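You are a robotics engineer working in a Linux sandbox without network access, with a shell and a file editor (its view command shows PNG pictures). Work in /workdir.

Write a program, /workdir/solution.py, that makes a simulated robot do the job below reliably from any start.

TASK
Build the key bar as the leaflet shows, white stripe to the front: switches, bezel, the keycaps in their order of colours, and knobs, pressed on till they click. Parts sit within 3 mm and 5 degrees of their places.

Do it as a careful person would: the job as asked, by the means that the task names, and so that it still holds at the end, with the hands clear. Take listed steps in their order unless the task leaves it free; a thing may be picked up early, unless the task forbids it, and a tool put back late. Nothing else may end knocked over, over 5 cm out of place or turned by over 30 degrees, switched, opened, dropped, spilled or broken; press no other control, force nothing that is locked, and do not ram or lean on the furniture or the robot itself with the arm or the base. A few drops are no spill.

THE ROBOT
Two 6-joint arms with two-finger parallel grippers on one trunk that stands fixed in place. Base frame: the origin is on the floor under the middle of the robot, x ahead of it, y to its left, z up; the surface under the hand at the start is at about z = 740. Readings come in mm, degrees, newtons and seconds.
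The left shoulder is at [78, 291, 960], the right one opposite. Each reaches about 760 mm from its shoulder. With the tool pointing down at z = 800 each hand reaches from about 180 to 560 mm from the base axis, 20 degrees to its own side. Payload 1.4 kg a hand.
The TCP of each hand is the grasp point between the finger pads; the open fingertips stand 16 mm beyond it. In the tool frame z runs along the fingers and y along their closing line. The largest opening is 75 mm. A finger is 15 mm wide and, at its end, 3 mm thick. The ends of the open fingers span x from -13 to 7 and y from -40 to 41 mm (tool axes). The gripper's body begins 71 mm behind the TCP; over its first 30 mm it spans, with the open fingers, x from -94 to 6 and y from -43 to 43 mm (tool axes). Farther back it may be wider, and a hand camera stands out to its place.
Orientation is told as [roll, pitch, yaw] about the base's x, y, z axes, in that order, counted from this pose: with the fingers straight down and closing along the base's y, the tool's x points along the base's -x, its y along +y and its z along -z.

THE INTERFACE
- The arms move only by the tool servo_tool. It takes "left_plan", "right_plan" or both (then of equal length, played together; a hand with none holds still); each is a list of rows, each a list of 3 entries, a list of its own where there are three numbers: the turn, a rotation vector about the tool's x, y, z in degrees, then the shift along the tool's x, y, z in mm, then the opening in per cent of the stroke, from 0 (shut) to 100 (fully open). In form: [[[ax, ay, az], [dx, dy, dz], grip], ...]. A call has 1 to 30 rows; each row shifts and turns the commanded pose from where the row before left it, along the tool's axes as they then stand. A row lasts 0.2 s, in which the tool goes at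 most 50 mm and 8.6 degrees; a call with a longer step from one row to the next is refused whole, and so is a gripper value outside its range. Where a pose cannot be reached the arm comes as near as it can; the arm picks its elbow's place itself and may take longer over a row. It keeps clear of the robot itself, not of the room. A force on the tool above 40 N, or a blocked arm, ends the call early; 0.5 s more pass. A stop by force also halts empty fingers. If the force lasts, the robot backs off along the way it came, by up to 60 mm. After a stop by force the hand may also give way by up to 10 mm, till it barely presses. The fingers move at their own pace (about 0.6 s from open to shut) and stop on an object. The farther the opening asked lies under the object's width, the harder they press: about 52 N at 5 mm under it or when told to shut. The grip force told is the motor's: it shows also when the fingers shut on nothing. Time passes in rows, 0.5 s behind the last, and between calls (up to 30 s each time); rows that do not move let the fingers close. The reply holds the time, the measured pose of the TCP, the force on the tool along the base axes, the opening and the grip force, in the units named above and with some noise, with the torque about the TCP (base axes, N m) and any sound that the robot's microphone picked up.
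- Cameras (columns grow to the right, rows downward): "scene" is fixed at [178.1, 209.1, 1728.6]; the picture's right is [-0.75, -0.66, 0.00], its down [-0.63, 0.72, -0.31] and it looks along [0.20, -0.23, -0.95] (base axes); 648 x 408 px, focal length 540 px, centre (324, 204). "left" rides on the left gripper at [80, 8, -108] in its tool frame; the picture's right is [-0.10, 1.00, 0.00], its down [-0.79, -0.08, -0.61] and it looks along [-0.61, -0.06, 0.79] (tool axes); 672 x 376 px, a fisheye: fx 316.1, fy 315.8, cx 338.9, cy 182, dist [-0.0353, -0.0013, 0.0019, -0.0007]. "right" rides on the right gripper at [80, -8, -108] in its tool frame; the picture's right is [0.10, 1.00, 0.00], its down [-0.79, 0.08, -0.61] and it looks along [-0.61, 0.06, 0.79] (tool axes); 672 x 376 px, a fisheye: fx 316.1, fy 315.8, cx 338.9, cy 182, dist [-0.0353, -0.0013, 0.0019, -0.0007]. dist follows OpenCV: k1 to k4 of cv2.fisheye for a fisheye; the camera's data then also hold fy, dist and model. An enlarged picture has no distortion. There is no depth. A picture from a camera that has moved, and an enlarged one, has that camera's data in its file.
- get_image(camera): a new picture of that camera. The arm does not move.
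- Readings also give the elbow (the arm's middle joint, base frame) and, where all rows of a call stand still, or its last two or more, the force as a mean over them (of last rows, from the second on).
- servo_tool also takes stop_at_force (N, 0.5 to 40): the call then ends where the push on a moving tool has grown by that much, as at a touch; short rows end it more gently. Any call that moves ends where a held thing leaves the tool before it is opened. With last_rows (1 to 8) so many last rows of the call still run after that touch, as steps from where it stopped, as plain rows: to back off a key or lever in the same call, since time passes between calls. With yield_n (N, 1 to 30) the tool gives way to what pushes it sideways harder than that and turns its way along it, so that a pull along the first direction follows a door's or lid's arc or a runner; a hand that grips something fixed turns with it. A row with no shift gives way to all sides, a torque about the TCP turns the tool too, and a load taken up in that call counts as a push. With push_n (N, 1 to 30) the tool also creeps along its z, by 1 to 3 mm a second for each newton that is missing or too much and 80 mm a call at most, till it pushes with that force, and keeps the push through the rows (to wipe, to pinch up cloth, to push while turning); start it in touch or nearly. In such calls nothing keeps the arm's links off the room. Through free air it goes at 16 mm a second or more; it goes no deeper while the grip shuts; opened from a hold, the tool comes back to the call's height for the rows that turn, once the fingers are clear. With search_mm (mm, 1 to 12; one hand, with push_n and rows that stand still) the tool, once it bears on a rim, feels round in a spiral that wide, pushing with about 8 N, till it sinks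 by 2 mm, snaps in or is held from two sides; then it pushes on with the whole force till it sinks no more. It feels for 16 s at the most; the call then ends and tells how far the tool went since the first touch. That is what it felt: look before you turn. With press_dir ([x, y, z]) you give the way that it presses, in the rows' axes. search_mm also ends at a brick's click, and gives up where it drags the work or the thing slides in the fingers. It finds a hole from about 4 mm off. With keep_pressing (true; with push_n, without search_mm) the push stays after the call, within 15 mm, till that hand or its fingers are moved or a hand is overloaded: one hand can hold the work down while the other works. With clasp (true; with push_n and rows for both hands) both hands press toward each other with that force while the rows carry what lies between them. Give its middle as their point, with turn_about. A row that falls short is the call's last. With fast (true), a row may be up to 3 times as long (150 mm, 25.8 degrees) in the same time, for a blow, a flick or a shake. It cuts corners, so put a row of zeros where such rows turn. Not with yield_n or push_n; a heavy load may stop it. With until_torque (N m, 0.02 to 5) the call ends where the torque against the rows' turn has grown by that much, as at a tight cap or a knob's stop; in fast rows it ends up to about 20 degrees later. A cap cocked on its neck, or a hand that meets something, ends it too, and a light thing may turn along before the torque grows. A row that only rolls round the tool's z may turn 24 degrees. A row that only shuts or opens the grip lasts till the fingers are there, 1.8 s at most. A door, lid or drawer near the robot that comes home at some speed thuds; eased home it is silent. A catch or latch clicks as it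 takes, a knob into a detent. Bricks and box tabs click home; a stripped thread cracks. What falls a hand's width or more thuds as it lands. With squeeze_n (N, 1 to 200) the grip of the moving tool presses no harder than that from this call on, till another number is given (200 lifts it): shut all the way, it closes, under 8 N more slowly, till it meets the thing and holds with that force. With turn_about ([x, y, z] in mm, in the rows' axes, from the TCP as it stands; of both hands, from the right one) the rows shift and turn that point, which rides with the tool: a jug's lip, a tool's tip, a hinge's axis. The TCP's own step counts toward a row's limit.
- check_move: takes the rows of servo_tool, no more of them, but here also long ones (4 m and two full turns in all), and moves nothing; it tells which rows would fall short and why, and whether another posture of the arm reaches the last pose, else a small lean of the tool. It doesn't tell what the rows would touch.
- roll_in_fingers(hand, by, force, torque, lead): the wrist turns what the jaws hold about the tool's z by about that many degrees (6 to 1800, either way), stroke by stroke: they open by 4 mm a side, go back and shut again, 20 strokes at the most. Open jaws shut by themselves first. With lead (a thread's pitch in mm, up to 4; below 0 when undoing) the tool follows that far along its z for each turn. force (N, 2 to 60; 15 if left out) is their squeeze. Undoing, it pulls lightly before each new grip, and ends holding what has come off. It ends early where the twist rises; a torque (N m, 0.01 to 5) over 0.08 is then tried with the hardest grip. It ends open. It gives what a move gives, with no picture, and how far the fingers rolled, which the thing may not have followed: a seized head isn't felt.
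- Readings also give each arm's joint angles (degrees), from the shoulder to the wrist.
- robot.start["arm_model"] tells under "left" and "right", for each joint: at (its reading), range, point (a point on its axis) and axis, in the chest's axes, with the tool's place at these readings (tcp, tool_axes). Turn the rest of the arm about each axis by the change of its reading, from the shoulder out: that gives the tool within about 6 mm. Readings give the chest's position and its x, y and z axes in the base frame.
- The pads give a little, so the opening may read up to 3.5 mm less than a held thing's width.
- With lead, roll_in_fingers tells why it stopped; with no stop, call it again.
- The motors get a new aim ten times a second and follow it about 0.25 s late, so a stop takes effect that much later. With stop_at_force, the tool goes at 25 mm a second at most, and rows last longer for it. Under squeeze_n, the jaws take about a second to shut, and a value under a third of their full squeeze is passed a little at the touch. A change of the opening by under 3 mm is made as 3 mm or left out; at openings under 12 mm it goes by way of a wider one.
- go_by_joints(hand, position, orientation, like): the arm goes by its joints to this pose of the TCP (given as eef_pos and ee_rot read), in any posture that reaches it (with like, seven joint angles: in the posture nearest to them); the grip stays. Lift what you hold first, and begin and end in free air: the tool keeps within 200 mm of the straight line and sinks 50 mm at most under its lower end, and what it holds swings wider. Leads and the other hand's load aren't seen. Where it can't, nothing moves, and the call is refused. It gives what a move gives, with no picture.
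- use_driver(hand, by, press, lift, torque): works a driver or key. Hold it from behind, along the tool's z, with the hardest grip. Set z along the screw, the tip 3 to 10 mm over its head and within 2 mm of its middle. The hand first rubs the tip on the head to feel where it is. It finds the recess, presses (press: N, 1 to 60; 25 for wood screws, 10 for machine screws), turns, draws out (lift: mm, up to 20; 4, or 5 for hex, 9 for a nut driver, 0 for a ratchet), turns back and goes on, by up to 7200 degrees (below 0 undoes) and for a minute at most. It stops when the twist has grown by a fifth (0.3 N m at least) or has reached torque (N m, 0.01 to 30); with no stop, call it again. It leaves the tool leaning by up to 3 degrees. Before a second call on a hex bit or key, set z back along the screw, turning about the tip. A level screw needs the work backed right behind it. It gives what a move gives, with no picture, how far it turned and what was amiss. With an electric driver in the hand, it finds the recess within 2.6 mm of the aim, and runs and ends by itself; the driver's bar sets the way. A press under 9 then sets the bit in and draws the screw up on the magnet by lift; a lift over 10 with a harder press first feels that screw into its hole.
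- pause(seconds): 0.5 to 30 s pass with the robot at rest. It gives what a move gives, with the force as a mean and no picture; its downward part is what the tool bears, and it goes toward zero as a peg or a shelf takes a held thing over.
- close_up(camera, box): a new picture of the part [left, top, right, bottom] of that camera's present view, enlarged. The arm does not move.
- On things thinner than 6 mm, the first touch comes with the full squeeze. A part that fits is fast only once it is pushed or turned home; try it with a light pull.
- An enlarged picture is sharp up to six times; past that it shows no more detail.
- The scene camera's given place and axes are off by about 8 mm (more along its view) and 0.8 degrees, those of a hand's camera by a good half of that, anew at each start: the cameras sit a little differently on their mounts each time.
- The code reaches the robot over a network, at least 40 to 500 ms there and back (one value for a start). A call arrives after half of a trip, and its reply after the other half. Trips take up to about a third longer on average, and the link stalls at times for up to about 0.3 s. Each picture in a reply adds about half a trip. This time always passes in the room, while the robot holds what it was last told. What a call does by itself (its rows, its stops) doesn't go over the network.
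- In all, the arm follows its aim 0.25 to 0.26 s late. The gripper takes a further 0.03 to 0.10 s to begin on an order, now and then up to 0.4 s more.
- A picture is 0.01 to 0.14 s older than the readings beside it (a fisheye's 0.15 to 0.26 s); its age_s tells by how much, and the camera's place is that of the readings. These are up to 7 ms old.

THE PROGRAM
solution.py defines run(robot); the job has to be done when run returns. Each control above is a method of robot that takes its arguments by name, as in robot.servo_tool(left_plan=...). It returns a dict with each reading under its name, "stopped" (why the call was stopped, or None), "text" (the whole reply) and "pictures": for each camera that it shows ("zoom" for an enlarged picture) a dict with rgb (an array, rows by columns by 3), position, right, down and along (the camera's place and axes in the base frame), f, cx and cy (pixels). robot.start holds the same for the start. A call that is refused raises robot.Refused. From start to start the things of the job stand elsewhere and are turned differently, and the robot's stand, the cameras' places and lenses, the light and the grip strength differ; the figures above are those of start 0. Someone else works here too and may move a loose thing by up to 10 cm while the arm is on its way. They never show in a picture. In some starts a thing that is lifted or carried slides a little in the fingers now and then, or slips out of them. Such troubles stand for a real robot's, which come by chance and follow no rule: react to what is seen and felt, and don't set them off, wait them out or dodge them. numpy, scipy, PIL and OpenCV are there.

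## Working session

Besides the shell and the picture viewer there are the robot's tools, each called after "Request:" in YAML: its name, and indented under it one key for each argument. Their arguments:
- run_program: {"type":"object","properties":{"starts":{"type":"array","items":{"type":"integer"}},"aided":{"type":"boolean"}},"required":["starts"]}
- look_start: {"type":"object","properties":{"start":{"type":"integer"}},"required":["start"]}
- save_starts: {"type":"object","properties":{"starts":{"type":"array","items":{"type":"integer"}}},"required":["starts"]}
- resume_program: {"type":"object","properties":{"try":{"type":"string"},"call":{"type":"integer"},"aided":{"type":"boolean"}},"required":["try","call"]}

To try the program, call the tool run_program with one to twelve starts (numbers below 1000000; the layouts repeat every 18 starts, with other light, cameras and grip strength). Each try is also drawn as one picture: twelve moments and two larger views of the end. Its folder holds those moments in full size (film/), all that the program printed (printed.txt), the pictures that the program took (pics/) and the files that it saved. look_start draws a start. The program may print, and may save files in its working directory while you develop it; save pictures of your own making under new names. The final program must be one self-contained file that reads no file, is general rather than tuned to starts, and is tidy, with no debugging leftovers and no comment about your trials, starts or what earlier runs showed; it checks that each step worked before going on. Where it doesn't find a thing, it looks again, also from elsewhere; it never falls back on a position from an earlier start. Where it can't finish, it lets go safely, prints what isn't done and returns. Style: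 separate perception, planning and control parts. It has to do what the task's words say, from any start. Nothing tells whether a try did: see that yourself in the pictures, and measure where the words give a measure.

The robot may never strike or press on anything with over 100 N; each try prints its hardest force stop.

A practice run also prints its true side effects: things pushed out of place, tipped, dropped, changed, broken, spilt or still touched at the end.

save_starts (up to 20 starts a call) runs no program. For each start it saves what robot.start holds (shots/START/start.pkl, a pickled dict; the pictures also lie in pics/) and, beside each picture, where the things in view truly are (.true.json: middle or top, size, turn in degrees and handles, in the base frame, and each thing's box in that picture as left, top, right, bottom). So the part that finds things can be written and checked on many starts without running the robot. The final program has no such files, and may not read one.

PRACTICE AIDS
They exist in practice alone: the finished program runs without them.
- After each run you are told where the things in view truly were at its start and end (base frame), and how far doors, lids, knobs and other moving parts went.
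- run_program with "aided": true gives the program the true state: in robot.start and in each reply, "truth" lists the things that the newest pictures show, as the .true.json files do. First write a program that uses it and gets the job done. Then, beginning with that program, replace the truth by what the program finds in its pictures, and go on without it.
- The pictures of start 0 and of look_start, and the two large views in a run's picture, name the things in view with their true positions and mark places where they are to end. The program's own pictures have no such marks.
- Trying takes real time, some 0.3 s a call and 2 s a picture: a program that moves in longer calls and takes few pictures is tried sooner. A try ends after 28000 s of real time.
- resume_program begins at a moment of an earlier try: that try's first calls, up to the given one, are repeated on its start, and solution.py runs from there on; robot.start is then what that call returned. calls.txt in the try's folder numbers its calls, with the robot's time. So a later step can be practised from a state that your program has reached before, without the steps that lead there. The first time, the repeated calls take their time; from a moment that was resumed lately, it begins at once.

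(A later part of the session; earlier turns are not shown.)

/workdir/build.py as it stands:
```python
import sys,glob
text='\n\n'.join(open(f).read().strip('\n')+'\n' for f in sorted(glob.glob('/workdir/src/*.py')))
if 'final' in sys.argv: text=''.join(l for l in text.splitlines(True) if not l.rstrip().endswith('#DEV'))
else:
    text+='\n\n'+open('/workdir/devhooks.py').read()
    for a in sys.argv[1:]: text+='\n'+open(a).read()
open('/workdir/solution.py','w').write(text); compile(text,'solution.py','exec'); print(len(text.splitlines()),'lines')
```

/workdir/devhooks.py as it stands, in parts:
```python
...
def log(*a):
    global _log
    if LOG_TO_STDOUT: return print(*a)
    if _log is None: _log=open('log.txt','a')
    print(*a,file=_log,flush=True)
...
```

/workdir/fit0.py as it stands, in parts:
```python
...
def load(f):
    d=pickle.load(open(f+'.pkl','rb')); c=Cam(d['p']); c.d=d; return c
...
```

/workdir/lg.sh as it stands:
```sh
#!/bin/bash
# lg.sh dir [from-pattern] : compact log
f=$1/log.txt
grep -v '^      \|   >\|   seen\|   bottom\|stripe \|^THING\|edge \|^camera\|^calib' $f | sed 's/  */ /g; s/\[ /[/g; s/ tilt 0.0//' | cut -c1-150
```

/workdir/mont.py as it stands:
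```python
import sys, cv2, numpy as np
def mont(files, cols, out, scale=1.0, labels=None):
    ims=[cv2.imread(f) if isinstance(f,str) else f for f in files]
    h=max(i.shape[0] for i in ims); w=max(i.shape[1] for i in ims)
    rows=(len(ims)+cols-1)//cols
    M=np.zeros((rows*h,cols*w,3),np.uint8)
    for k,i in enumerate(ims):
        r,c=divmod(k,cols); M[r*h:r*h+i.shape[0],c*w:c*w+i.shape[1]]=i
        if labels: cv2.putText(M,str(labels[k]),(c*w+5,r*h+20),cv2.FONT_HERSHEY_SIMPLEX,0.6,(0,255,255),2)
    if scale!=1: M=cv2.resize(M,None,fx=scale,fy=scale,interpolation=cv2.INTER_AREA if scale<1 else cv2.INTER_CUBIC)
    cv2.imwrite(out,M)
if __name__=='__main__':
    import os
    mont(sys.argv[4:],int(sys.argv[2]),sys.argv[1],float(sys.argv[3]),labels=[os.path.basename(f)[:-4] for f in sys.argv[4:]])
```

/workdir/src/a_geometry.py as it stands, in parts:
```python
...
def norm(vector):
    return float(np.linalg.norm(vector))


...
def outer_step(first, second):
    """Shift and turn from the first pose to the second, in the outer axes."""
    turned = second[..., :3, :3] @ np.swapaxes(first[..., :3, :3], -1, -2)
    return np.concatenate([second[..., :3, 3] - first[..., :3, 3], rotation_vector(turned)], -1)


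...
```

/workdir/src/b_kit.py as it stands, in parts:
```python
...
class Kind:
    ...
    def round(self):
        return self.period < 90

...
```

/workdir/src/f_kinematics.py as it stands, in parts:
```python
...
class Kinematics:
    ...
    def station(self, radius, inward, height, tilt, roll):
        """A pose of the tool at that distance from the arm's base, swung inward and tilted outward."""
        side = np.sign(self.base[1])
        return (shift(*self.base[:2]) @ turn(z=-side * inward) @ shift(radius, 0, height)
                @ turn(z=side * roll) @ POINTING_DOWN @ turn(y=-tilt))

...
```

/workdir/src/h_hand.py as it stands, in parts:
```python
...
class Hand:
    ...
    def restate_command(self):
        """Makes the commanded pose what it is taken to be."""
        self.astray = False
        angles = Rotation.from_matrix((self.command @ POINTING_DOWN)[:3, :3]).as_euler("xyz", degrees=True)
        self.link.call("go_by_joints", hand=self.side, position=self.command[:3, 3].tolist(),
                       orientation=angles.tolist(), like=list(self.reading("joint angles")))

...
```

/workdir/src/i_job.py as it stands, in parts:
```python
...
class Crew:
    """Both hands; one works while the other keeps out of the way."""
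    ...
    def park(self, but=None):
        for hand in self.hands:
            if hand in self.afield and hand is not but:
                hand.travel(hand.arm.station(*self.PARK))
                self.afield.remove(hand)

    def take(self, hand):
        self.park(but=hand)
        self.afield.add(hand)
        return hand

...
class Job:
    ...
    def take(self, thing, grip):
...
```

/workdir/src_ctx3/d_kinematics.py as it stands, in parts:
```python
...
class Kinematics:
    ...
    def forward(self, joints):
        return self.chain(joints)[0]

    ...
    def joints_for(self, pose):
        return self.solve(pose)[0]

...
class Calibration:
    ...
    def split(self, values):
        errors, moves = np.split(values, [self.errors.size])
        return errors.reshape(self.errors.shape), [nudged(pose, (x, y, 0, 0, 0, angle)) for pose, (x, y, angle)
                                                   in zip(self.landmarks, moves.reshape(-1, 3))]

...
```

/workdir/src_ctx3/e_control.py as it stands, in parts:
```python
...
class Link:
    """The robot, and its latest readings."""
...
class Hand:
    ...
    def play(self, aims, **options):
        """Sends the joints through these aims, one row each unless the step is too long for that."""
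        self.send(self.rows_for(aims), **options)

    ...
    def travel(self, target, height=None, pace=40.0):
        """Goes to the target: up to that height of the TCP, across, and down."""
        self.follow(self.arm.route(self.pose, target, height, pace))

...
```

```bash
cd /workdir && ./lg.sh runs/048_start67 > /tmp/l.txt; n=$(grep -n "SEAT 5" /tmp/l.txt | head -1 | cut -d: -f1); sed -n "$n,+32p" /tmp/l.txt; echo ...; n=$(grep -n "SEAT 13" /tmp/l.txt | head -1 | cut -d: -f1); sed -n "$n,+75p" /tmp/l.txt | grep -v "held\|hoist"
```

```text
SEAT 5 switch 729.5
PLAN 7.5 stage [422.9 174. 746.76] yaw 0.0 tilt 24.0
TAKE switch [405.25 212.72 748.76] yaw 153.4 tilt 93.4 left x 0 tilt -20 joints [29.38 48.5 95.75 46.59 107.24 -60.09]
 located switch [2.88 2.38 0.4 5.27 -7.41 -1.15] 0.76 77
 located switch [0.14 -0.84 -0.16 0.3 0.13 -0.13] 0.8 83
 pick miss [-0.64 1.7 3.62 -0.3 0.05 0.33]
 located switch [-0.64 -0.56 0.21 -0.04 0.23 -0.12] 0.81 84
 pick miss [-0.6 1.58 1.32 -0.2 0.33 0.35]
 hoist short 1.0
 held [-0.16 -0.17 0.06 0.81 0.09 -1.35] 0.74 55 
 held [-0.11 -0.09 -0.2 -0.94 0.3 -1.45] 0.7 52 
 held [-0.5 -0. 0.97 -2.89 0.47 0.05] 0.19 14 
SETBACK the switch does not sit in the fingers as it should
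work spot [390.61 6.8 760. ] yaw -89.8 14.3 stay 14.3
SEAT 5 switch 1024.2
PLAN 0.8 last [390.77 -40.83 760. ] yaw -89.8
TAKE switch [417.57 180.09 744.6 ] yaw -91.8 left x 0 tilt 0 joints [25.27 43.12 99.47 38.44 89.81 -66.51]
 located switch [-0.3 -1.67 2.52 0.95 0.29 0.33] 0.8 120
 located switch [-0.5 0.35 -1.06 1.04 -0.04 0.22] 0.84 127
 pick miss [-0.3 0.27 0.82 -0.16 0.07 -0.44]
 hoist short 1.1
 held [0.26 -0.02 0.49 0.25 -0.46 -0.24] 0.69 59 
 rivals [0.55 0.71 0.91 0.85]
 located case [-3.95 0.71 1.08 0.08 0.07 -0.16] 0.82 620
 held [0.23 -0.04 0.48 0.29 -0.16 -0.31] 0.71 60 
 bar 0.92 246 SIGHT [2.43 2.85 42.6 0.21 0.19 0.03] F -0.2
 held [0.42 -0.05 0.17 0.23 0.15 -0.29] 0.73 48 
 bar 0.88 284 SIGHT [-0.37 0.02 3.05 0.29 0.46 0.21] F 0.3
 inspect switch [-0.45 0.03 0.94 0.06 0.36 0.46] 0.9 128 bar 0.9
SEAT 6 bezel 1085.0
PLAN 4.8 stage [490. 108. 740.] yaw -90.0
TAKE bezel [606.5 142.58 752.6 ] yaw -67.8 left x -80.3 tilt 20 joints [10.81 60.68 63.33 40.08 100.8 31.4 ]
 located bezel [-0.38 0.58 0.02 -0.46 -0.18 -0.12] 0.98 659
...
SEAT 13 knob 1379.3
PLAN 4.7 stage [490. 64. 740.] yaw -30.0
TAKE knob [564.83 -69.62 740. ] yaw -45.8 right x 0 tilt 30 joints [28.53 64.45 61.11 33.54 110.11 40.42]
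 located knob [-3.04 3.08 0.36 -0.04 -0.53 0. ] 0.83 138
 located knob [-1.81 2.65 0.53 0.02 -0.03 0. ] 0.82 123
 pick miss [0.9 -3.32 2.14 -0.02 0.19 0.31]
 located knob [0.63 -0.54 0.14 0.01 -0. 0. ] 0.82 123
 pick miss [0.21 2.22 2.39 0.22 -0.12 0.72]
 located knob [0.02 -0.68 -0.15 -0.08 0.08 -0. ] 0.82 121
 pick miss [-0.06 2.06 -1.83 0.1 0.03 0.61]
 located knob [0.32 -0.37 -0.15 0.05 -0.04 0. ] 0.82 124
 pick miss [-1.13 1.5 2.54 0.18 0. 0.56]
 located knob [0.28 -1.2 -0.18 -0.09 0.01 -0. ] 0.81 121
 pick miss [-0.62 1.51 0.09 0.19 -0.21 0.42]
 set down [-1.92 2.98 -0.04 0.11 -0.17 0.2 ] 1.6
 touch down [-3.19 5. 0.62 0.19 -0.17 0.45] 2.3
 located knob [0.27 -0.17 2.31 0.09 -0.73 0. ] 0.83 140
PLAN 0.0 last [389.05 87.94 765.85] yaw 179.9 tilt 1.4
TAKE knob [490.09 69.05 740. ] yaw -29.5 left x 0 tilt 0 joints [23.5 64.22 59.11 57.71 89.82 83.95]
 located knob [-1.96 -6.5 0.45 -0.03 -0.03 -0. ] 0.9 136
 located knob [0.77 2.06 0.09 -0.23 -0.2 0. ] 0.78 122
 pick miss [0.17 -2.63 -0.11 -0.04 -0.41 -0.32]
 located knob [-0.15 -0.17 0.11 -0.11 -0.08 -0. ] 0.8 124
 pick miss [1.04 -0.67 -0.77 0.11 0.08 -0.12]
 rivals [0.01 0.3 0.64 0.37]
 located case [1.16 -2.49 3.26 -0.06 -0.35 -0.02] 0.84 555
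 bar 0.8 312 SIGHT [-2.44 -3.76 37.76 -0.51 0.4 0.18] F -0.6
 bar 0.81 287 SIGHT [-0.07 0.31 7.39 -0.71 -0.86 0.02] F 0.6
 inspect knob [-0.09 -0.04 0.47 -0.13 -0.13 -0.43] 0.76 116 bar 0.86
SEAT 14 knob 1469.8
SETBACK no way was found to move the knob
work spot [391.3 9.58 760. ] yaw -90.1 3.0 stay 3.0
SEAT 14 knob 1544.6
PLAN 6.9 stage [512. -90. 740.] yaw -60.0
TAKE knob [651.44 -74.22 740. ] yaw -146.6 right x 0 tilt 48 joints [24.58 67.71 64.56 3.28 105.4 14.77]
 located knob [-3.23 3.81 1.58 0.25 -0.75 -0. ] 0.8 116
 located knob [-0.83 -1.28 0.09 0.13 -0.82 -0. ] 0.68 91
 pick miss [-0.02 2.64 4.31 0.02 -0.21 0.4 ]
 located knob [0.4 -1.01 0.08 0.02 -0.15 -0. ] 0.69 91
 pick miss [-1.01 2.14 -0.18 -0.11 -0. 0.24]
 set down [-1.81 1.06 0.32 0.24 -0.17 0.27] 3.2
 touch down [-1.81 1.06 0.32 0.24 -0.17 0.27] 3.2
 located knob [0.13 1.07 1.99 0.94 0.18 -0. ] 0.74 105
PLAN 0.0 last [391.21 -70.42 766.7 ] yaw -90.1
TAKE knob [510.08 -83.39 740. ] yaw -59.7 right x 0 tilt 0 joints [31.17 66.3 56.3 58.87 89.55 -89.11]
 located knob [-0.01 -6. -0.1 -0.24 -0.03 -0. ] 0.95 143
 located knob [0.08 -1.8 -0.19 0.01 -0.05 0. ] 0.86 133
 pick miss [-1.65 2.73 0.02 0.37 0.11 -0.2 ]
 located knob [-0.5 0.49 0.17 -0.01 0.02 -0. ] 0.87 134
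 pick miss [-0.37 0.48 -0.94 0.33 0.2 -0.4 ]
 rivals [0.26 0.62 0.38 0.09]
 located case [-2.04 0.48 1.41 -0.39 -0.7 0.25] 0.89 605
 bar 0.77 301 SIGHT [0.41 -1.39 36.52 -1.73 0.1 -0.14] F -0.2
 bar 0.9 310 SIGHT [-0.04 -0.08 7.87 0.24 0.38 0.25] F 1.5
 inspect knob [0.33 -0.09 0.18 -0. 0.79 -0.1 ] 0.85 128 bar 0.83
 rivals [0.23 0.38 0.27 0.23]
 located case [0.26 -2.92 2.72 0.45 0.29 -0.11] 0.79 655
 inspect red keycap [0.03 -0.04 0.11 -0.02 -0.96 0.5 ] 0.99 80 bar 0.88
 rivals [0.29 0.44 0.36 0.28]
 located case [-1.8 1.26 0.7 0.45 0.21 0.02] 0.79 781
```

```bash
cd /workdir && R=runs/048_start61; python3 mont.py view/m.png 5 0.55 $R/299_locate.jpg $R/302_locate.jpg $R/303_locate.jpg $R/304_locate.jpg $R/305_locate.jpg $R/306_locate.jpg $R/307_held.jpg $R/308_held.jpg $R/309_held.jpg $R/312_locate.jpg; sed -n 1160,1220p $R/log.txt | grep "^      [0-9]" | cut -c1-120; grep "^camera" $R/log.txt
```

```text
      855.0 l n11 [268.9 415.3 966.3] F [ 1. -0. -1.] w 31.0 
      859.6 r n19 [645.7 -94.9 793.5] F [-1.  0.  1.] w 35.0 
      863.3 r n10 [642.3 -92.9 760.7] F [3. 2. 0.] w 35.0 
      866.7 r n10 [639.3 -92.5 759.7] F [-3.  0.  1.] w 35.0 
      870.2 r n10 [637.2 -90.5 759.7] F [-2. -0.  1.] w 35.0 
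      873.0 r n2 [645.6 -91.3 767.9] F [-3. -1.  0.] w 0.0 
      874.5 r n2 [653.1 -92.4 774.4] F [-4. -1. -0.] w 10.0 
      875.9 r n3 [656.2 -96.4 796.9] F [-2. -1. -1.] w 10.0 
      880.6 r n6 [642.1 -91.3 792.8] F [ 2.  0. -0.] w 35.0 
      884.1 r n10 [630.6 -91.2 758.8] F [-2. -1.  0.] w 35.0 
      887.0 r n2 [640.1 -91.3 766.8] F [-2. -0.  1.] w 0.0 
      888.5 r n2 [647.7 -91.  774.6] F [-2. -2.  2.] w 10.0 
      889.9 r n3 [651.2 -94.5 800.1] F [ 1. -0. -0.] w 10.0 
      894.9 r n6 [638.3 -95.9 795.9] F [1. 0. 0.] w 35.0 
      898.4 r n10 [620.3 -92.  760.1] F [ 1. -1.  1.] w 35.0 
      900.6 r n2 [627.4 -92.5 765.4] F [-2. -1.  1.] w 19.9 
      902.0 r n3 [630.7 -95.1 787.7] F [ 3.  2. -2.] w 19.9 
      906.1 r n12 [477.9  15.1 794.1] F [2. 0. 1.] w 19.9 
camera left [ 5.52 -0.18 -4.54  0.11 -0.22 -0.19] 0.82
camera right [-2.9   0.67  2.84 -0.15 -0.37 -0.32] 0.58
camera right [-3.46  1.31  4.6  -0.23 -0.24  0.29] 0.78
```

View /workdir/view/m.png

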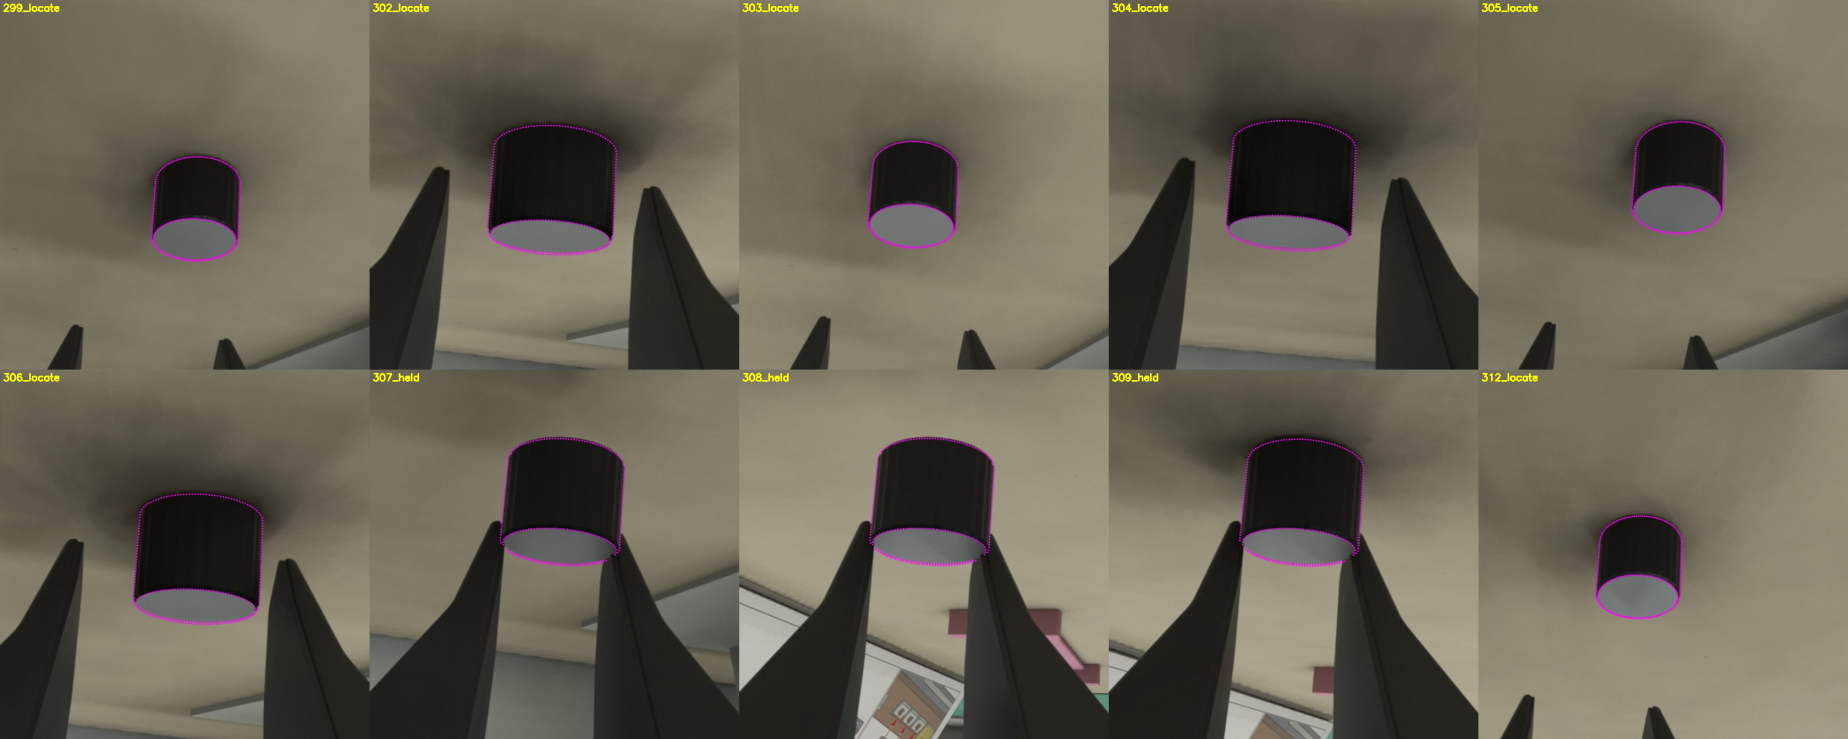

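```bash
cd /workdir && cat > t56.py <<'E'
import glob,re,numpy as np,sys
for d in sorted(glob.glob(sys.argv[1])):
    L=open(d+'/log.txt').read().split('\n'); out={'l':[],'r':[]}; last={}; armed=False
    for i,l in enumerate(L):
        if 'pick miss' in l: armed=True
        m=re.match(r'\s+(\S+) ([lr]) n(\d+) \[(.*?)\]',l)
        if m:
            p=np.array(m[4].split(),float)
            if armed and int(m[3])<=3 and m[2] in last:
                dlt=p-last[m[2]]; out[m[2]].append(f'{dlt[0]:+.0f}/{dlt[2]:+.0f}' if np.linalg.norm(dlt)>1.5 else '.')
            armed=False; last[m[2]]=p
    print(d[5:],'L',' '.join(out['l']),' R',' '.join(out['r']))
E
python3 t56.py 'runs/04[478]_start*'; grep -n " r n" runs/048_start61/log.txt | awk '{print}' | cut -c1-140 | sed -n '1,200p' | grep -n "\['" 
```

```text
044_start19 L -1/-1 . -2/-2 . . . +1/-0 -0/-1  R . +2/+0 +0/+0 . . . . . -2/-2
044_start25 L . . . . -0/+0 . -3/-2 . . . . . . -1/-0 . .  R +1/+1 . . . .
044_start26 L . . . . . . . . +1/+3 +2/+4 . . . +0/+2 +1/+3 . .  R . . . +1/+1 . . +1/+1 +4/+5 .
044_start29 L . . . . . . . . .  R . . . . . . . . +1/+3
044_start31 L . . . . . .  R . .
044_start32 L . . . . . . .  R . . . . . . . . -1/-0 . -2/-1 . -1/+0
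044_start33 L . . . . . . . . . . .  R . . . . . .
044_start34 L . . . . . . . . . . . +1/+2 .  R . . . . . . . . .
047_start31 L . . . . . . . . . . +2/+3  R . . +1/+2 . . . . . . +0/+1
047_start35 L . . . . . . . . . . . .  R . . . . . .
047_start38 L . +1/+2 . . . +1/+2 . .  R . . . . . . . . +1/+1 .
047_start41 L . . . . . . . -1/-0 . -2/-1 . . -2/-1 -3/-2 .  R +1/-0 +3/+4 +4/+3 +5/+5 +8/+6 +6/+5 +2/+3 +1/+1
047_start42 L -1/-1 . . . . . -0/-2 . . .  R . . . . . -1/+0 -1/+0 . . . -1/+0
047_start43 L . . . . . . . . . +2/+2 . +2/+2 +1/+1 +2/+1 +3/+3 +2/+1 +5/+3  R . . . -1/+0
047_start46 L . . -1/-2 -2/-2 -3/-6 -0/-1 -3/-2 -2/-3 -2/-3 -2/-4 -3/-3 -2/-4 +1/-1 . . . . . . . . . . .  R . .
047_start48 L -0/+2 -1/+2 -1/+1 +1/+5 . -1/+2  R . . . +1/+2 +2/+3 +2/+4 +1/+2 . +4/+3 +3/+3 +3/+4
047_start49 L . . . . . . . . . . .  R . +0/+0 . . . . . -1/-3 . .
047_start50 L . . . . . . -1/-1 .  R . . . . . +1/+1 . +1/+3 +1/+1 . +1/+3
048_start51 L . . . . . . . . +1/-0  R . . . . . . . . .
048_start52 L . . . . . . -0/+0 . -0/+0 +1/+1 . +0/+0  R . . +1/+2 . . +1/+2 . . +2/+3 .
048_start53 L . . . . . . . . . . -2/-1 .  R . . . . +0/+0 .
048_start54 L . . . . . . . . .  R . . . . . . . . -1/-2
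048_start55 L . . . . . . .  R . . . . . . . . . . .
048_start57 L . . . . . . . -3/-3 . . .  R . . . . . . . +1/+0 .
048_start58 L . . . . . . . -3/-3 . .  R . . . . . . . .
048_start59 L . . . . . . . -1/+0 . . . . . .  R . . . -2/-2 . . . -1/+1
048_start61 L . . . . . . . +2/+2 +1/+2 +2/+2 +4/+5 +1/+2 +2/+3 +1/+2 +4/+11 . . .  R . . . +8/+8 +10/+8 +7/+5
048_start63 L . . . . . +1/+4 .  R . . . . . . -2/-2 . . . . . . . -1/-2 -2/-3
048_start64 L . . . . . . . +0/-1 . . . -1/-1 . . . . -1/+0 -3/-1 -3/-1  R . .
048_start67 L . . . . . . . . . -1/-1 . . .  R . . . . . -1/+0 -0/+0 .
```

```bash
cd /workdir && cat > t57.py <<'E'
import pickle,glob,numpy as np
for n in sorted(int(p.split('/')[1]) for p in glob.glob('shots/*/start.pkl')):
    s=pickle.load(open(f'shots/{n}/start.pkl','rb'))
    print(n,s['left_eef_pos'],s['left_ee_rot'],s['right_eef_pos'],s['right_ee_rot'])
E
python3 t57.py; cat x_reach.py; grep -c go_by runs/04[78]_start*/calls.txt | tr '\n' ' '
```

```text
0 [300.4, 152.5, 990.3] [0.4, -0.7, -0.1] [293.6, -158.6, 1003.3] [0.9, -0.3, 0.0]
1 [272.6, 42.1, 962.8] [-0.1, -1.0, -0.3] [372.8, -195.8, 962.3] [0.9, -0.6, 0.0]
2 [276.9, 440.6, 960.8] [0.1, 0.8, 0.2] [341.9, -197.9, 962.5] [1.0, -0.5, 0.0]
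3 [313.5, 112.9, 963.5] [-0.9, -0.3, -0.3] [265.9, -458.9, 1018.1] [-1.0, 0.1, -0.4]
4 [341.6, 244.9, 961.6] [-0.4, -0.4, 0.0] [280.5, -433.7, 958.7] [-1.0, 0.8, -0.2]
5 [267.4, 456.8, 961.0] [0.2, 0.2, 0.4] [305.1, -136.7, 990.9] [0.9, -0.3, -0.1]
6 [269.6, 455.4, 960.4] [0.6, 0.5, 0.3] [352.7, -178.0, 962.5] [0.8, -0.4, 0.1]
7 [306.9, 305.7, 1007.8] [0.5, -0.6, -0.6] [302.8, -391.4, 980.8] [-0.2, 0.5, -0.3]
8 [321.4, 95.2, 962.8] [-1.3, -0.8, -0.3] [345.2, -192.0, 962.7] [1.0, -0.5, 0.0]
9 [297.7, 400.2, 961.5] [0.7, 1.0, 0.0] [302.6, -253.9, 1009.0] [0.7, -0.5, 0.1]
10 [218.6, 510.0, 992.6] [0.7, 0.3, 0.2] [294.8, -410.5, 958.0] [-0.9, 0.6, -0.5]
11 [304.4, 137.7, 962.3] [-1.0, -0.3, -0.1] [320.1, -93.7, 963.0] [1.1, -0.4, 0.1]
12 [283.8, 435.2, 1001.9] [0.9, 0.1, 0.0] [333.3, -216.1, 962.1] [0.9, -1.2, 0.0]
13 [345.1, 194.4, 963.1] [-0.5, -0.7, 0.0] [317.6, -103.6, 963.1] [1.1, -0.5, 0.1]
14 [310.2, 117.6, 962.3] [-0.5, 0.2, -0.3] [300.5, -136.9, 962.7] [0.1, 0.9, 0.3]
15 [312.9, 126.0, 962.6] [0.2, -0.8, 0.0] [368.9, -230.8, 962.1] [0.7, -0.5, 0.0]
16 [266.0, 455.4, 996.6] [0.7, 0.2, 0.3] [257.6, -468.8, 961.2] [-0.8, 0.5, -0.2]
17 [346.6, 191.1, 962.4] [-0.5, -0.5, 0.0] [323.1, -84.6, 962.7] [0.9, -0.3, 0.2]
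def run(robot):
    link=Link(robot); crew=Crew(link); crew.park(); rng=np.random.default_rng(1)
    for hand in crew.hands:
        hand.travel(hand.arm.station(360,20,900,0,0)); j0=hand.model.joints_for(hand.command); n=0; bad=0
        while n<170:
            tilt=rng.uniform(0,57); az=rng.uniform(0,360); kind=rng.integers(3)
            lean=turn(y=-tilt) if kind<2 else turn(y=tilt*0.75)
            T=shift(rng.uniform(255,730),rng.uniform(-420,420),752)@turn(z=az)@POINTING_DOWN@lean
            if hand.arm.room(T)<0: continue
            if carry(T,gripper_points(30))[:,2].min()<728: continue
            n+=1; j=hand.arm.joints_for(T); rows=[]; c=hand.command
            for s in np.linspace(0,1,13)[1:]:
                p=hand.model.forward(j0+s*(j-j0)); st=own_step(c,p); rows.append([st[3:].tolist(),st[:3].tolist(),40]); c=p
            try: t=robot.check_move(**{hand.side+'_plan':rows})['text']
            except robot.Refused as e: t='REFUSED '+str(e)
            log(hand.side,T[:3,3].round(),j.round(),'OK' if 'every row' in t else t[:170]); bad+='every row' not in t
        print(hand.side,bad,'of',n)
        crew.afield.add(hand); crew.park()
    R=crew.hands[1]
    R.travel(R.arm.station(380,26,950,10,0))
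    s=own_step(R.command,R.arm.station(700,26,950,10,0))/10
    try: R.send([[s[3:].tolist(),s[:3].tolist(),50]]*10)
    except Setback as e: print('caught',e)
    R.travel(R.arm.station(380,26,950,10,0)); print(R.astray,R.read_joints-R.model.joints_for(R.command))
    for st in [(300,38,1000,0,30),(380,26,950,10,0),(460,14,1000,20,0),(380,26,950,10,0)]:
        R.travel(R.arm.station(*st)); print('then',R.read_joints-R.model.joints_for(R.command))
runs/047_start31/calls.txt:0 runs/047_start35/calls.txt:0 runs/047_start38/calls.txt:0 runs/047_start41/calls.txt:0 runs/047_start42/calls.txt:0 runs/047_start43/calls.txt:0 runs/047_start46/calls.txt:0 runs/047_start48/calls.txt:0 runs/047_start49/calls.txt:0 runs/047_start50/calls.txt:0 runs/048_start51/calls.txt:0 runs/048_start52/calls.txt:0 runs/048_start53/calls.txt:0 runs/048_start54/calls.txt:0 runs/048_start55/calls.txt:0 runs/048_start57/calls.txt:0 runs/048_start58/calls.txt:0 runs/048_start59/calls.txt:0 runs/048_start61/calls.txt:0 runs/048_start63/calls.txt:0 runs/048_start64/calls.txt:0 runs/048_start67/calls.txt:0 
```

Request:
save_starts:
  starts: [41,46,61,43]

```text
shots/41: start.pkl, pics/000_scene.true.json, pics/000_right.true.json, pics/000_left.true.json
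shots/46: start.pkl, pics/000_scene.true.json, pics/000_right.true.json, pics/000_left.true.json
shots/61: start.pkl, pics/000_scene.true.json, pics/000_right.true.json, pics/000_left.true.json
shots/43: start.pkl, pics/000_scene.true.json, pics/000_right.true.json, pics/000_left.true.json
```

```bash
cd /workdir && cat > x_sync.py <<'E'
def run(robot):
    link=Link(robot); crew=Crew(link); crew.park(); rng=np.random.default_rng(1)
    for hand in crew.hands:
        crew.take(hand).opening=0
        far=hand.arm.station(540,8,880,25,0)
        def measure(tag):
            hand.travel(far); j=hand.model.joints_for(far); res=[]
            for s in (1,-1):
                hand.play([j+s*3]*3+[j+s*2,j+s*1,j,j,j]); res.append(hand.read_joints-j)
            m=np.mean(res,0); print(hand.side,tag,'joints',m.round(2),'pose',outer_step(far,hand.model.forward(j+m)).round(1))
        measure('start  ')
        hand.restate_command(); measure('restated')
        for k in range(40):
            hand.travel(hand.arm.station(rng.uniform(260,420),rng.uniform(0,35),rng.uniform(900,980),rng.uniform(0,15),rng.uniform(-90,90)))
        measure('moved  ')
        hand.restate_command(); measure('restated')
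E
python3 build.py x_sync.py
```

```text
2535 lines
```

Request:
run_program:
  starts: [46,61]

```text
start 46: the program ran to its end; ended at 333 s after 111 calls; force stops 0; side effects: none; picture: runs/050_start46/film.png
truly, at the start (base frame, mm): key bar case middle [475.0, 155.0, 758.0], turned 159.0 degrees; wooden bezel middle [660.0, 362.0, 756.0], turned -96.0 degrees; key switch middle [548.0, 429.0, 755.0], turned -125.0 degrees; key switch middle [528.0, 400.0, 755.0], turned -125.0 degrees; key switch middle [507.0, 370.0, 755.0], turned -125.0 degrees; key switch middle [579.0, 408.0, 755.0], turned -125.0 degrees; key switch middle [559.0, 378.0, 755.0], turned -125.0 degrees; key switch middle [539.0, 348.0, 755.0], turned -125.0 degrees; red keycap middle [505.0, 33.0, 746.0], turned -69.0 degrees; orange keycap middle [586.0, -48.0, 746.0], turned -127.0 degrees; yellow keycap middle [409.0, 53.0, 746.0], turned -73.0 degrees; green keycap middle [528.0, -42.0, 746.0], turned -87.0 degrees; blue keycap middle [465.0, -28.0, 746.0], turned -72.0 degrees; white keycap middle [382.0, -3.0, 746.0], turned 97.0 degrees; black volume knob middle [631.0, 13.0, 748.0], turned -83.0 degrees; black volume knob middle [640.0, -80.0, 748.0], turned -113.0 degrees
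truly, at the end (base frame, mm): key bar case middle [475.0, 155.0, 758.0], turned 159.0 degrees; wooden bezel middle [660.0, 362.0, 756.0], turned -96.0 degrees; key switch middle [548.0, 429.0, 755.0], turned -125.0 degrees; key switch middle [528.0, 400.0, 755.0], turned -125.0 degrees; key switch middle [507.0, 370.0, 755.0], turned -125.0 degrees; key switch middle [579.0, 408.0, 755.0], turned -125.0 degrees; key switch middle [559.0, 378.0, 755.0], turned -125.0 degrees; key switch middle [539.0, 348.0, 755.0], turned -125.0 degrees; red keycap middle [505.0, 33.0, 746.0], turned -69.0 degrees; orange keycap middle [586.0, -48.0, 746.0], turned -127.0 degrees; yellow keycap middle [409.0, 53.0, 746.0], turned -73.0 degrees; green keycap middle [528.0, -42.0, 746.0], turned -87.0 degrees; blue keycap middle [465.0, -28.0, 746.0], turned -72.0 degrees; white keycap middle [382.0, -3.0, 746.0], turned 97.0 degrees; black volume knob middle [631.0, 13.0, 748.0], turned -83.0 degrees; black volume knob middle [640.0, -80.0, 748.0], turned -113.0 degrees
left start   joints [ 0.01  0.29  0.24  0.27 -0.08 -0.03] pose [-2.6 -0.  -4.2  0.1  0.8 -0.1]
left restated joints [ 0.16 -0.13  1.24 -0.71  0.17  0.05] pose [-2.4 -0.8 -4.9  0.2  0.4 -0. ]
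left moved   joints [ 0.04  0.05  0.57 -0.37  0.06  0.18] pose [-1.  -0.3 -3.2  0.   0.3  0.1]
left restated joints [ 0.14  0.48 -0.48  0.3   0.13  0.09] pose [-0.  -1.1 -2.1  0.1  0.3 -0. ]
right start   joints [ 0.1  -0.08  0.76 -0.17  0.    0.06] pose [-2.5  0.6 -3.3 -0.   0.5  0. ]
right restated joints [-0.05  0.16  0.3   0.09 -0.07  0.01] pose [-1.8 -0.6 -3.2  0.   0.6 -0. ]
right moved   joints [-0.03  0.23 -0.14  0.41 -0.18 -0.02] pose [-1.4 -0.  -1.8  0.1  0.5  0.1]
right restated joints [ 0.    0.13 -0.02 -0.2  -0.05  0.15] pose [ 0.8  0.3 -0.9  0.1 -0.1 -0.1]

start 61: the program ran to its end; ended at 335 s after 111 calls; force stops 0; side effects: none; picture: runs/050_start61/film.png
truly, at the start (base frame, mm): key bar case middle [324.0, 235.0, 758.0], turned -91.0 degrees; wooden bezel middle [555.0, 299.0, 756.0], turned -96.0 degrees; key switch middle [423.0, 344.0, 755.0], turned -100.0 degrees; key switch middle [417.0, 308.0, 755.0], turned -100.0 degrees; key switch middle [396.0, 242.0, 748.0], turned -3.0 degrees; key switch middle [460.0, 337.0, 755.0], turned -100.0 degrees; key switch middle [454.0, 302.0, 755.0], turned -100.0 degrees; key switch middle [448.0, 266.0, 755.0], turned -100.0 degrees; red keycap middle [481.0, 34.0, 746.0], turned -82.0 degrees; orange keycap middle [561.0, -37.0, 746.0], turned -82.0 degrees; yellow keycap middle [512.0, -46.0, 746.0], turned -65.0 degrees; green keycap middle [529.0, 20.0, 746.0], turned -125.0 degrees; blue keycap middle [314.0, 38.0, 746.0], turned 27.0 degrees; white keycap middle [442.0, -157.0, 746.0], turned -108.0 degrees; black volume knob middle [418.0, 37.0, 748.0], turned -75.0 degrees; black volume knob middle [640.0, -91.0, 748.0], turned -103.0 degrees
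truly, at the end (base frame, mm): key bar case middle [324.0, 235.0, 758.0], turned -91.0 degrees; wooden bezel middle [555.0, 299.0, 756.0], turned -96.0 degrees; key switch middle [423.0, 344.0, 755.0], turned -100.0 degrees; key switch middle [417.0, 308.0, 755.0], turned -100.0 degrees; key switch middle [396.0, 242.0, 748.0], turned -3.0 degrees; key switch middle [460.0, 337.0, 755.0], turned -100.0 degrees; key switch middle [454.0, 302.0, 755.0], turned -100.0 degrees; key switch middle [448.0, 266.0, 755.0], turned -100.0 degrees; red keycap middle [481.0, 34.0, 746.0], turned -82.0 degrees; orange keycap middle [561.0, -37.0, 746.0], turned -82.0 degrees; yellow keycap middle [512.0, -46.0, 746.0], turned -65.0 degrees; green keycap middle [529.0, 20.0, 746.0], turned -125.0 degrees; blue keycap middle [314.0, 38.0, 746.0], turned 27.0 degrees; white keycap middle [442.0, -157.0, 746.0], turned -108.0 degrees; black volume knob middle [418.0, 37.0, 748.0], turned -75.0 degrees; black volume knob middle [640.0, -91.0, 748.0], turned -103.0 degrees
left start   joints [ 0.05  0.35 -0.32  0.12  0.05  0.14] pose [ 0.3 -0.6 -1.6  0.   0.2  0.1]
left restated joints [ 0.01  0.02  0.05 -0.12  0.1   0.01] pose [ 0.2  0.  -0.3  0.1 -0.1  0. ]
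left moved   joints [-0.04  0.55 -0.38  0.23  0.01  0.15] pose [-0.1  0.2 -3.2  0.   0.4  0.2]
left restated joints [ 0.01  0.43  0.26  0.26 -0.02 -0.04] pose [-2.8  0.2 -5.6  0.1  0.9 -0.1]
right start   joints [-0.06  0.2   0.31  0.04 -0.21 -0.1 ] pose [-1.8 -0.4 -3.6  0.1  0.6  0.1]
right restated joints [ 0.02  0.16 -0.16  0.06  0.16 -0.07] pose [ 0.3 -0.3 -0.6 -0.2  0.   0. ]
right moved   joints [ 0.03  0.59 -0.11  0.18  0.06  0.17] pose [-1.1 -0.  -4.9 -0.1  0.7 -0.2]
right restated joints [ 0.04  0.17  0.12 -0.03  0.14  0.14] pose [-0.6 -0.1 -2.1 -0.1  0.2 -0.2]
```

```bash
cd /workdir; grep -n "^TAKE\|^SEAT\|SETBACK\|trim\|\['" runs/048_start61/log.txt | sed 's/  */ /g' | awk '/trim/{sub(/.*trim/,""); gsub(/\[ /,"["); printf "%s;", $0; next} {print ""; printf "%s", substr($0,1,95)}' | cut -c1-260 | grep -v "^[0-9]*:SEAT" | head -40; sed -n '/def route/,/^class/p' src/f_kinematics.py; grep -n "TRAVEL_HEIGHT =" src/*.py
```

```text
259:TAKE switch [413.22 313.81 752.3 ] yaw -99.0 tilt 0.0 left x 0 tilt 0 joints [-0.48 41.97 9 [-0.35 -0.01 1.85] [0.18 0.01 -0.92]; [-0.91 0.61 0.65] [0.63 -0.3 -1.25]; [-0.46 -0.24 -0. ] [0.23 0.12 0. ];
293: 128.8 l n3 [324.6 283.4 778.4] F [ 1. 0. 12.] w 13.4 ['heard: snap']
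301:TAKE switch [418.83 349.45 752.3 ] yaw -99.0 tilt 0.0 left x 0 tilt 0 joints [ -5.56 43.27  [1.35 0.33 0.77] [-0.04 -0.46 -1.63]; [-0.75 -0.57 -0. ] [0.61 0.41 0. ]; [0.22 0.08 -0. ] [0.5 0.37 0. ];
338: 162.7 l n3 [324.2 266.9 779. ] F [-1. 0. 10.] w 13.4 ['heard: snap']
346:TAKE switch [450.69 307.78 752.3 ] yaw -99.1 tilt 0.0 left x 0 tilt 0 joints [ 0.37 48.87 8 [0.33 0.66 1.67] [-0.21 -0.8 -2.47]; [0.29 0.56 0.5 ] [-0.35 -1.07 -2.72]; [-0.4 -0.6 -0. ] [0.69 0.67 0. ];
380: 196.7 l n3 [323.7 245.7 778.4] F [ 0. 1. 10.] w 13.4 ['heard: snap']
388:TAKE switch [456.29 343.37 752.3 ] yaw -99.2 tilt 0.0 left x 0 tilt 0 joints [ -4.28 50.2 8 [-0.55 0.81 0.67] [-0.08 -1.48 -3.05]; [0.17 1.93 -0. ] [0.61 -0.3 0. ];
417: 226.0 l n3 [319. 223.1 777.9] F [-1. -0. 9.] w 13.4 ['heard: snap']
425:TAKE switch [445.15 270.13 752.3 ] yaw -99.3 tilt 0.0 left x 0 tilt 0 joints [ 11.75 39.94  [0.82 -1.42 -0.5 ] [-0.49 -0.77 -2.81]; [1.16 1.47 -0. ] [0.03 -1.03 0. ]; [-0.18 -0.32 -0. ] [0.12 -0.87 0. ];
462: 254.6 l n3 [318.2 203. 776.7] F [ 0. 0. 11.] w 13.4 ['heard: snap']
470:TAKE switch [393.06 248.2 748.3 ] yaw 132.2 tilt 93.5 left x 0 tilt -20 joints [ 25.86 43.1 [-0.51 0.12 1.27] [0.26 -0.06 -0.64]; [1.12 0.73 -0. ] [-0.56 -0.37 0. ]; [1.03 0.67 -0. ] [-1.07 -0.7 0. ]; [0.06 0.33 -0. ] [-1.1 -0.87 0. ]; [0.04 -0.4 -0. ] [-1
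518:TAKE switch [423.5 193.76 744.6 ] yaw -92.5 tilt 0.0 left x 0 tilt 0 joints [ 23.4 42.22 10 [1.12 -1.82 0.05] [-1.05 0.14 -2.83]; [1.1 -0.26 0.86] [-1.6 0.27 -3.26]; [-0.06 0.4 0.79] [0.15 -1.07 -0.4 ];
552: 325.0 l n3 [317.6 182.8 778.4] F [2. 0. 9.] w 13.4 ['heard: snap']
560:TAKE bezel [554. 306.7 752.6] yaw -95.7 tilt 0.0 left x 0 tilt 0 joints [ 4.87 61.67 62.3 5 [1.08 0.59 2.28] [-2.14 -0.02 -4.4 ]; [0.4 0.66 -0.17] [-2.33 -0.35 -4.31]; [0.24 -0.61 0. ] [0.03 -0.77 -0.4 ]; [0.09 -1.18 0. ] [-0.01 -0.18 -0.4 ];
613:TAKE red keycap [482.33 37.98 740. ] yaw 8.9 tilt 0.0 left x 0 tilt 10 joints [31.38 64.6 5 [0.6 1.08 1.37] [-2.64 -0.89 -5. ]; [0.18 -0.91 -0. ] [-0.1 0.27 -0.4 ];
644: 392.6 l n3 [319.9 282.4 786.2] F [ 0. 1. 23.] w 16.6 ['heard: snap']
653:TAKE orange keycap [562.86 -31.49 740. ] yaw -171.6 tilt 0.0 right x 0 tilt 30 joints [ 29. [2.44 -1.79 5.54] [-1.22 0.89 -2.5 ]; [1.02 0.18 3.46] [-1.73 0.8 -4.23]; [0.83 -0.32 1.51] [-2.15 0.96 -4.99]; [1.43 -0.84 0.66] [-0.72 0.42 -0.33];
694:TAKE orange keycap [472.4 -0.35 740. ] yaw -135.7 tilt 0.0 left x 0 tilt 0 joints [ 41.66 6 [-1.28 0.24 0.35] [-2. -1.01 -5.18]; [0.02 -0.49 -0. ] [-0.12 0.52 -0.4 ];
725: 468.4 l n3 [320.3 261.8 783.9] F [ 0. 1. 15.] w 17.3 ['heard: snap']
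734:TAKE yellow keycap [513.69 -41.62 740. ] yaw -155.2 tilt 0.0 right x 0 tilt 20 joints [29.9 [-0.96 -0.57 0.09] [-1.67 1.25 -5.03]; [-1.26 -1.32 -0. ] [-0.09 1.08 -0.33];
763:TAKE yellow keycap [425.91 -26.56 740. ] yaw -134.7 tilt 0.0 left x 0 tilt 0 joints [37.19  [1.33 0.78 -0.21] [-2.66 -1.41 -5.07]; [-0.14 -1.08 -0. ] [-0.05 1.06 -0.4 ];
794: 532.8 l n3 [321.4 248.3 784.6] F [-1. -0. 24.] w 17.2 ['heard: snap']
802:TAKE green keycap [529.93 24.91 740. ] yaw -34.3 tilt 0.0 left x 0 tilt 20 joints [30.76 66 [3.88 2.85 6.37] [-1.68 -1.49 -3.14]; [3.58 -0.05 3.81] [-3.48 -1.46 -5.04]; [-1.03 -0.54 -0.35] [-2.96 -1.19 -4.87]; [3.58 -0.36 1.52] [-1.79 0.18 -0.76];
842:TAKE green keycap [494.25 62.87 740. ] yaw 61.0 tilt 0.0 left x 0 tilt 0 joints [24.05 64.8 [-0.06 0.62 0.61] [-2.63 -1.72 -5.38]; [-0.4 1.04 0.51] [-2.43 -2.24 -5.63]; [-0.3 0.68 -0. ] [0.1 0.72 -0.4 ];
877: 602.6 l n3 [318.6 222.2 784.1] F [-1. -0. 15.] w 17.3 ['heard: snap']
885:TAKE blue keycap [314.12 40.03 740. ] yaw -62.4 tilt 0.0 left x 0 tilt 0 joints [ 39.98 40. [0.6 -2.59 -0.89] [-2.73 -0.94 -5.19]; [0.39 -1.62 -1.03] [-2.92 -0.13 -4.67]; [0.29 -0.56 -1.06] [-3.07 0.15 -4.14]; [2.41 -0.84 -0. ] [-1.11 1.14 -0.4 ]; [0.31 -0
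932: 644.8 l n3 [318.3 202.5 782.4] F [ 2. -0. 15.] w 17.3 ['heard: snap']
941:TAKE white keycap [ 444.51 -154.85 740. ] yaw 162.4 tilt 0.0 right x 0 tilt 0 joints [17.37 [2.33 -1.92 3.26] [-1.16 0.96 -1.63]; [0.77 -1.18 1.02] [-1.55 1.55 -2.14]; [1.73 -1.54 -0. ] [-0.87 0.77 0. ];
975:TAKE white keycap [382.85 -69.26 740. ] yaw 134.5 tilt 0.0 left x 0 tilt 0 joints [44.25 63 [0.53 2.23 1.61] [-3.33 -0.97 -4.94];
984: 695.9 l n2 [384. -85.6 774.5] F [0. 0. 0.] w 0.0 ['stopped in row 2 (left hand): the held 
985:SETBACK the left arm stopped in row 2 (left hand): the held thing left the tool; the comman
1059:TAKE white keycap [384.49 -75.99 740. ] yaw -45.2 tilt 0.0 left x 0 tilt 0 joints [ 54.89  [-3.09 -1.21 -1.79] [-1.78 -0.36 -4.05]; [-1.42 -1.69 -0.76] [-1.07 0.48 -3.67]; [-0.64 -1.05 -0.58] [-0.75 1.01 -3.38]; [-1.2 0.31 -0. ] [-0.66 1.03 -0.4 ];
1100: 800.5 l n3 [315.6 180.7 782.4] F [ 1. 1. 22.] w 17.3 ['heard: snap']
1108:TAKE knob [415.33 39.75 740. ] yaw -178.8 tilt 0.0 left x 0 tilt 0 joints [ 42.57 50.75 85 [0.02 0.26 -2.13] [-0.76 0.88 -2.31]; [-1.28 -0.53 -0.36] [-0.12 1.14 -2.14]; [-2.33 1.42 -0. ] [0.51 0.32 -0.4 ]; [0.02 0.3 0. ] [0.5 0.18 -0.4 ];
1153: 845.2 l n3 [323.5 319.6 784.2] F [-0. -1. 23.] w 20.9 ['heard: snap']
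1162:TAKE knob [645.69 -84.73 740. ] yaw -158.7 tilt 0.0 right x 0 tilt 40 joints [20.18 69.82  [5.25 -5.86 1.56] [-4.17 3.75 -5.81]; [2.65 -3.11 -0.09] [-5.49 5.31 -5.77]; [1.81 -0.97 0.33] [-6.4 5.79 -5.94];
1182:SETBACK the fingers shut at 0.0 mm, not on the knob
1188:TAKE knob [641.22 -82.41 744.13] yaw -158.7 tilt 1.9 right x 0 tilt 40 joints [ 22.7 69.43 [0.5 -0.29 -1.01] [-6.65 5.93 -5.43];
1198:SETBACK the fingers shut at 0.0 mm, not on the knob
    def route(self, start, end, points):
        """Poses along a way that rises till these points of the tool clear all parts, swings across, and sinks."""
        first, last = (shift(z=max(TRAVEL_HEIGHT - carry(pose, points)[:, 2].min(), 0)) @ pose for pose in (start, end))
        return (self.vertical(start, first[2, 3] - start[2, 3]) + self.swing(first, last)
                + self.vertical(last, end[2, 3] - last[2, 3]))


TRAVEL_HEIGHT = TABLE + 60


class Calibration:
src/f_kinematics.py:119:TRAVEL_HEIGHT = TABLE + 60
```

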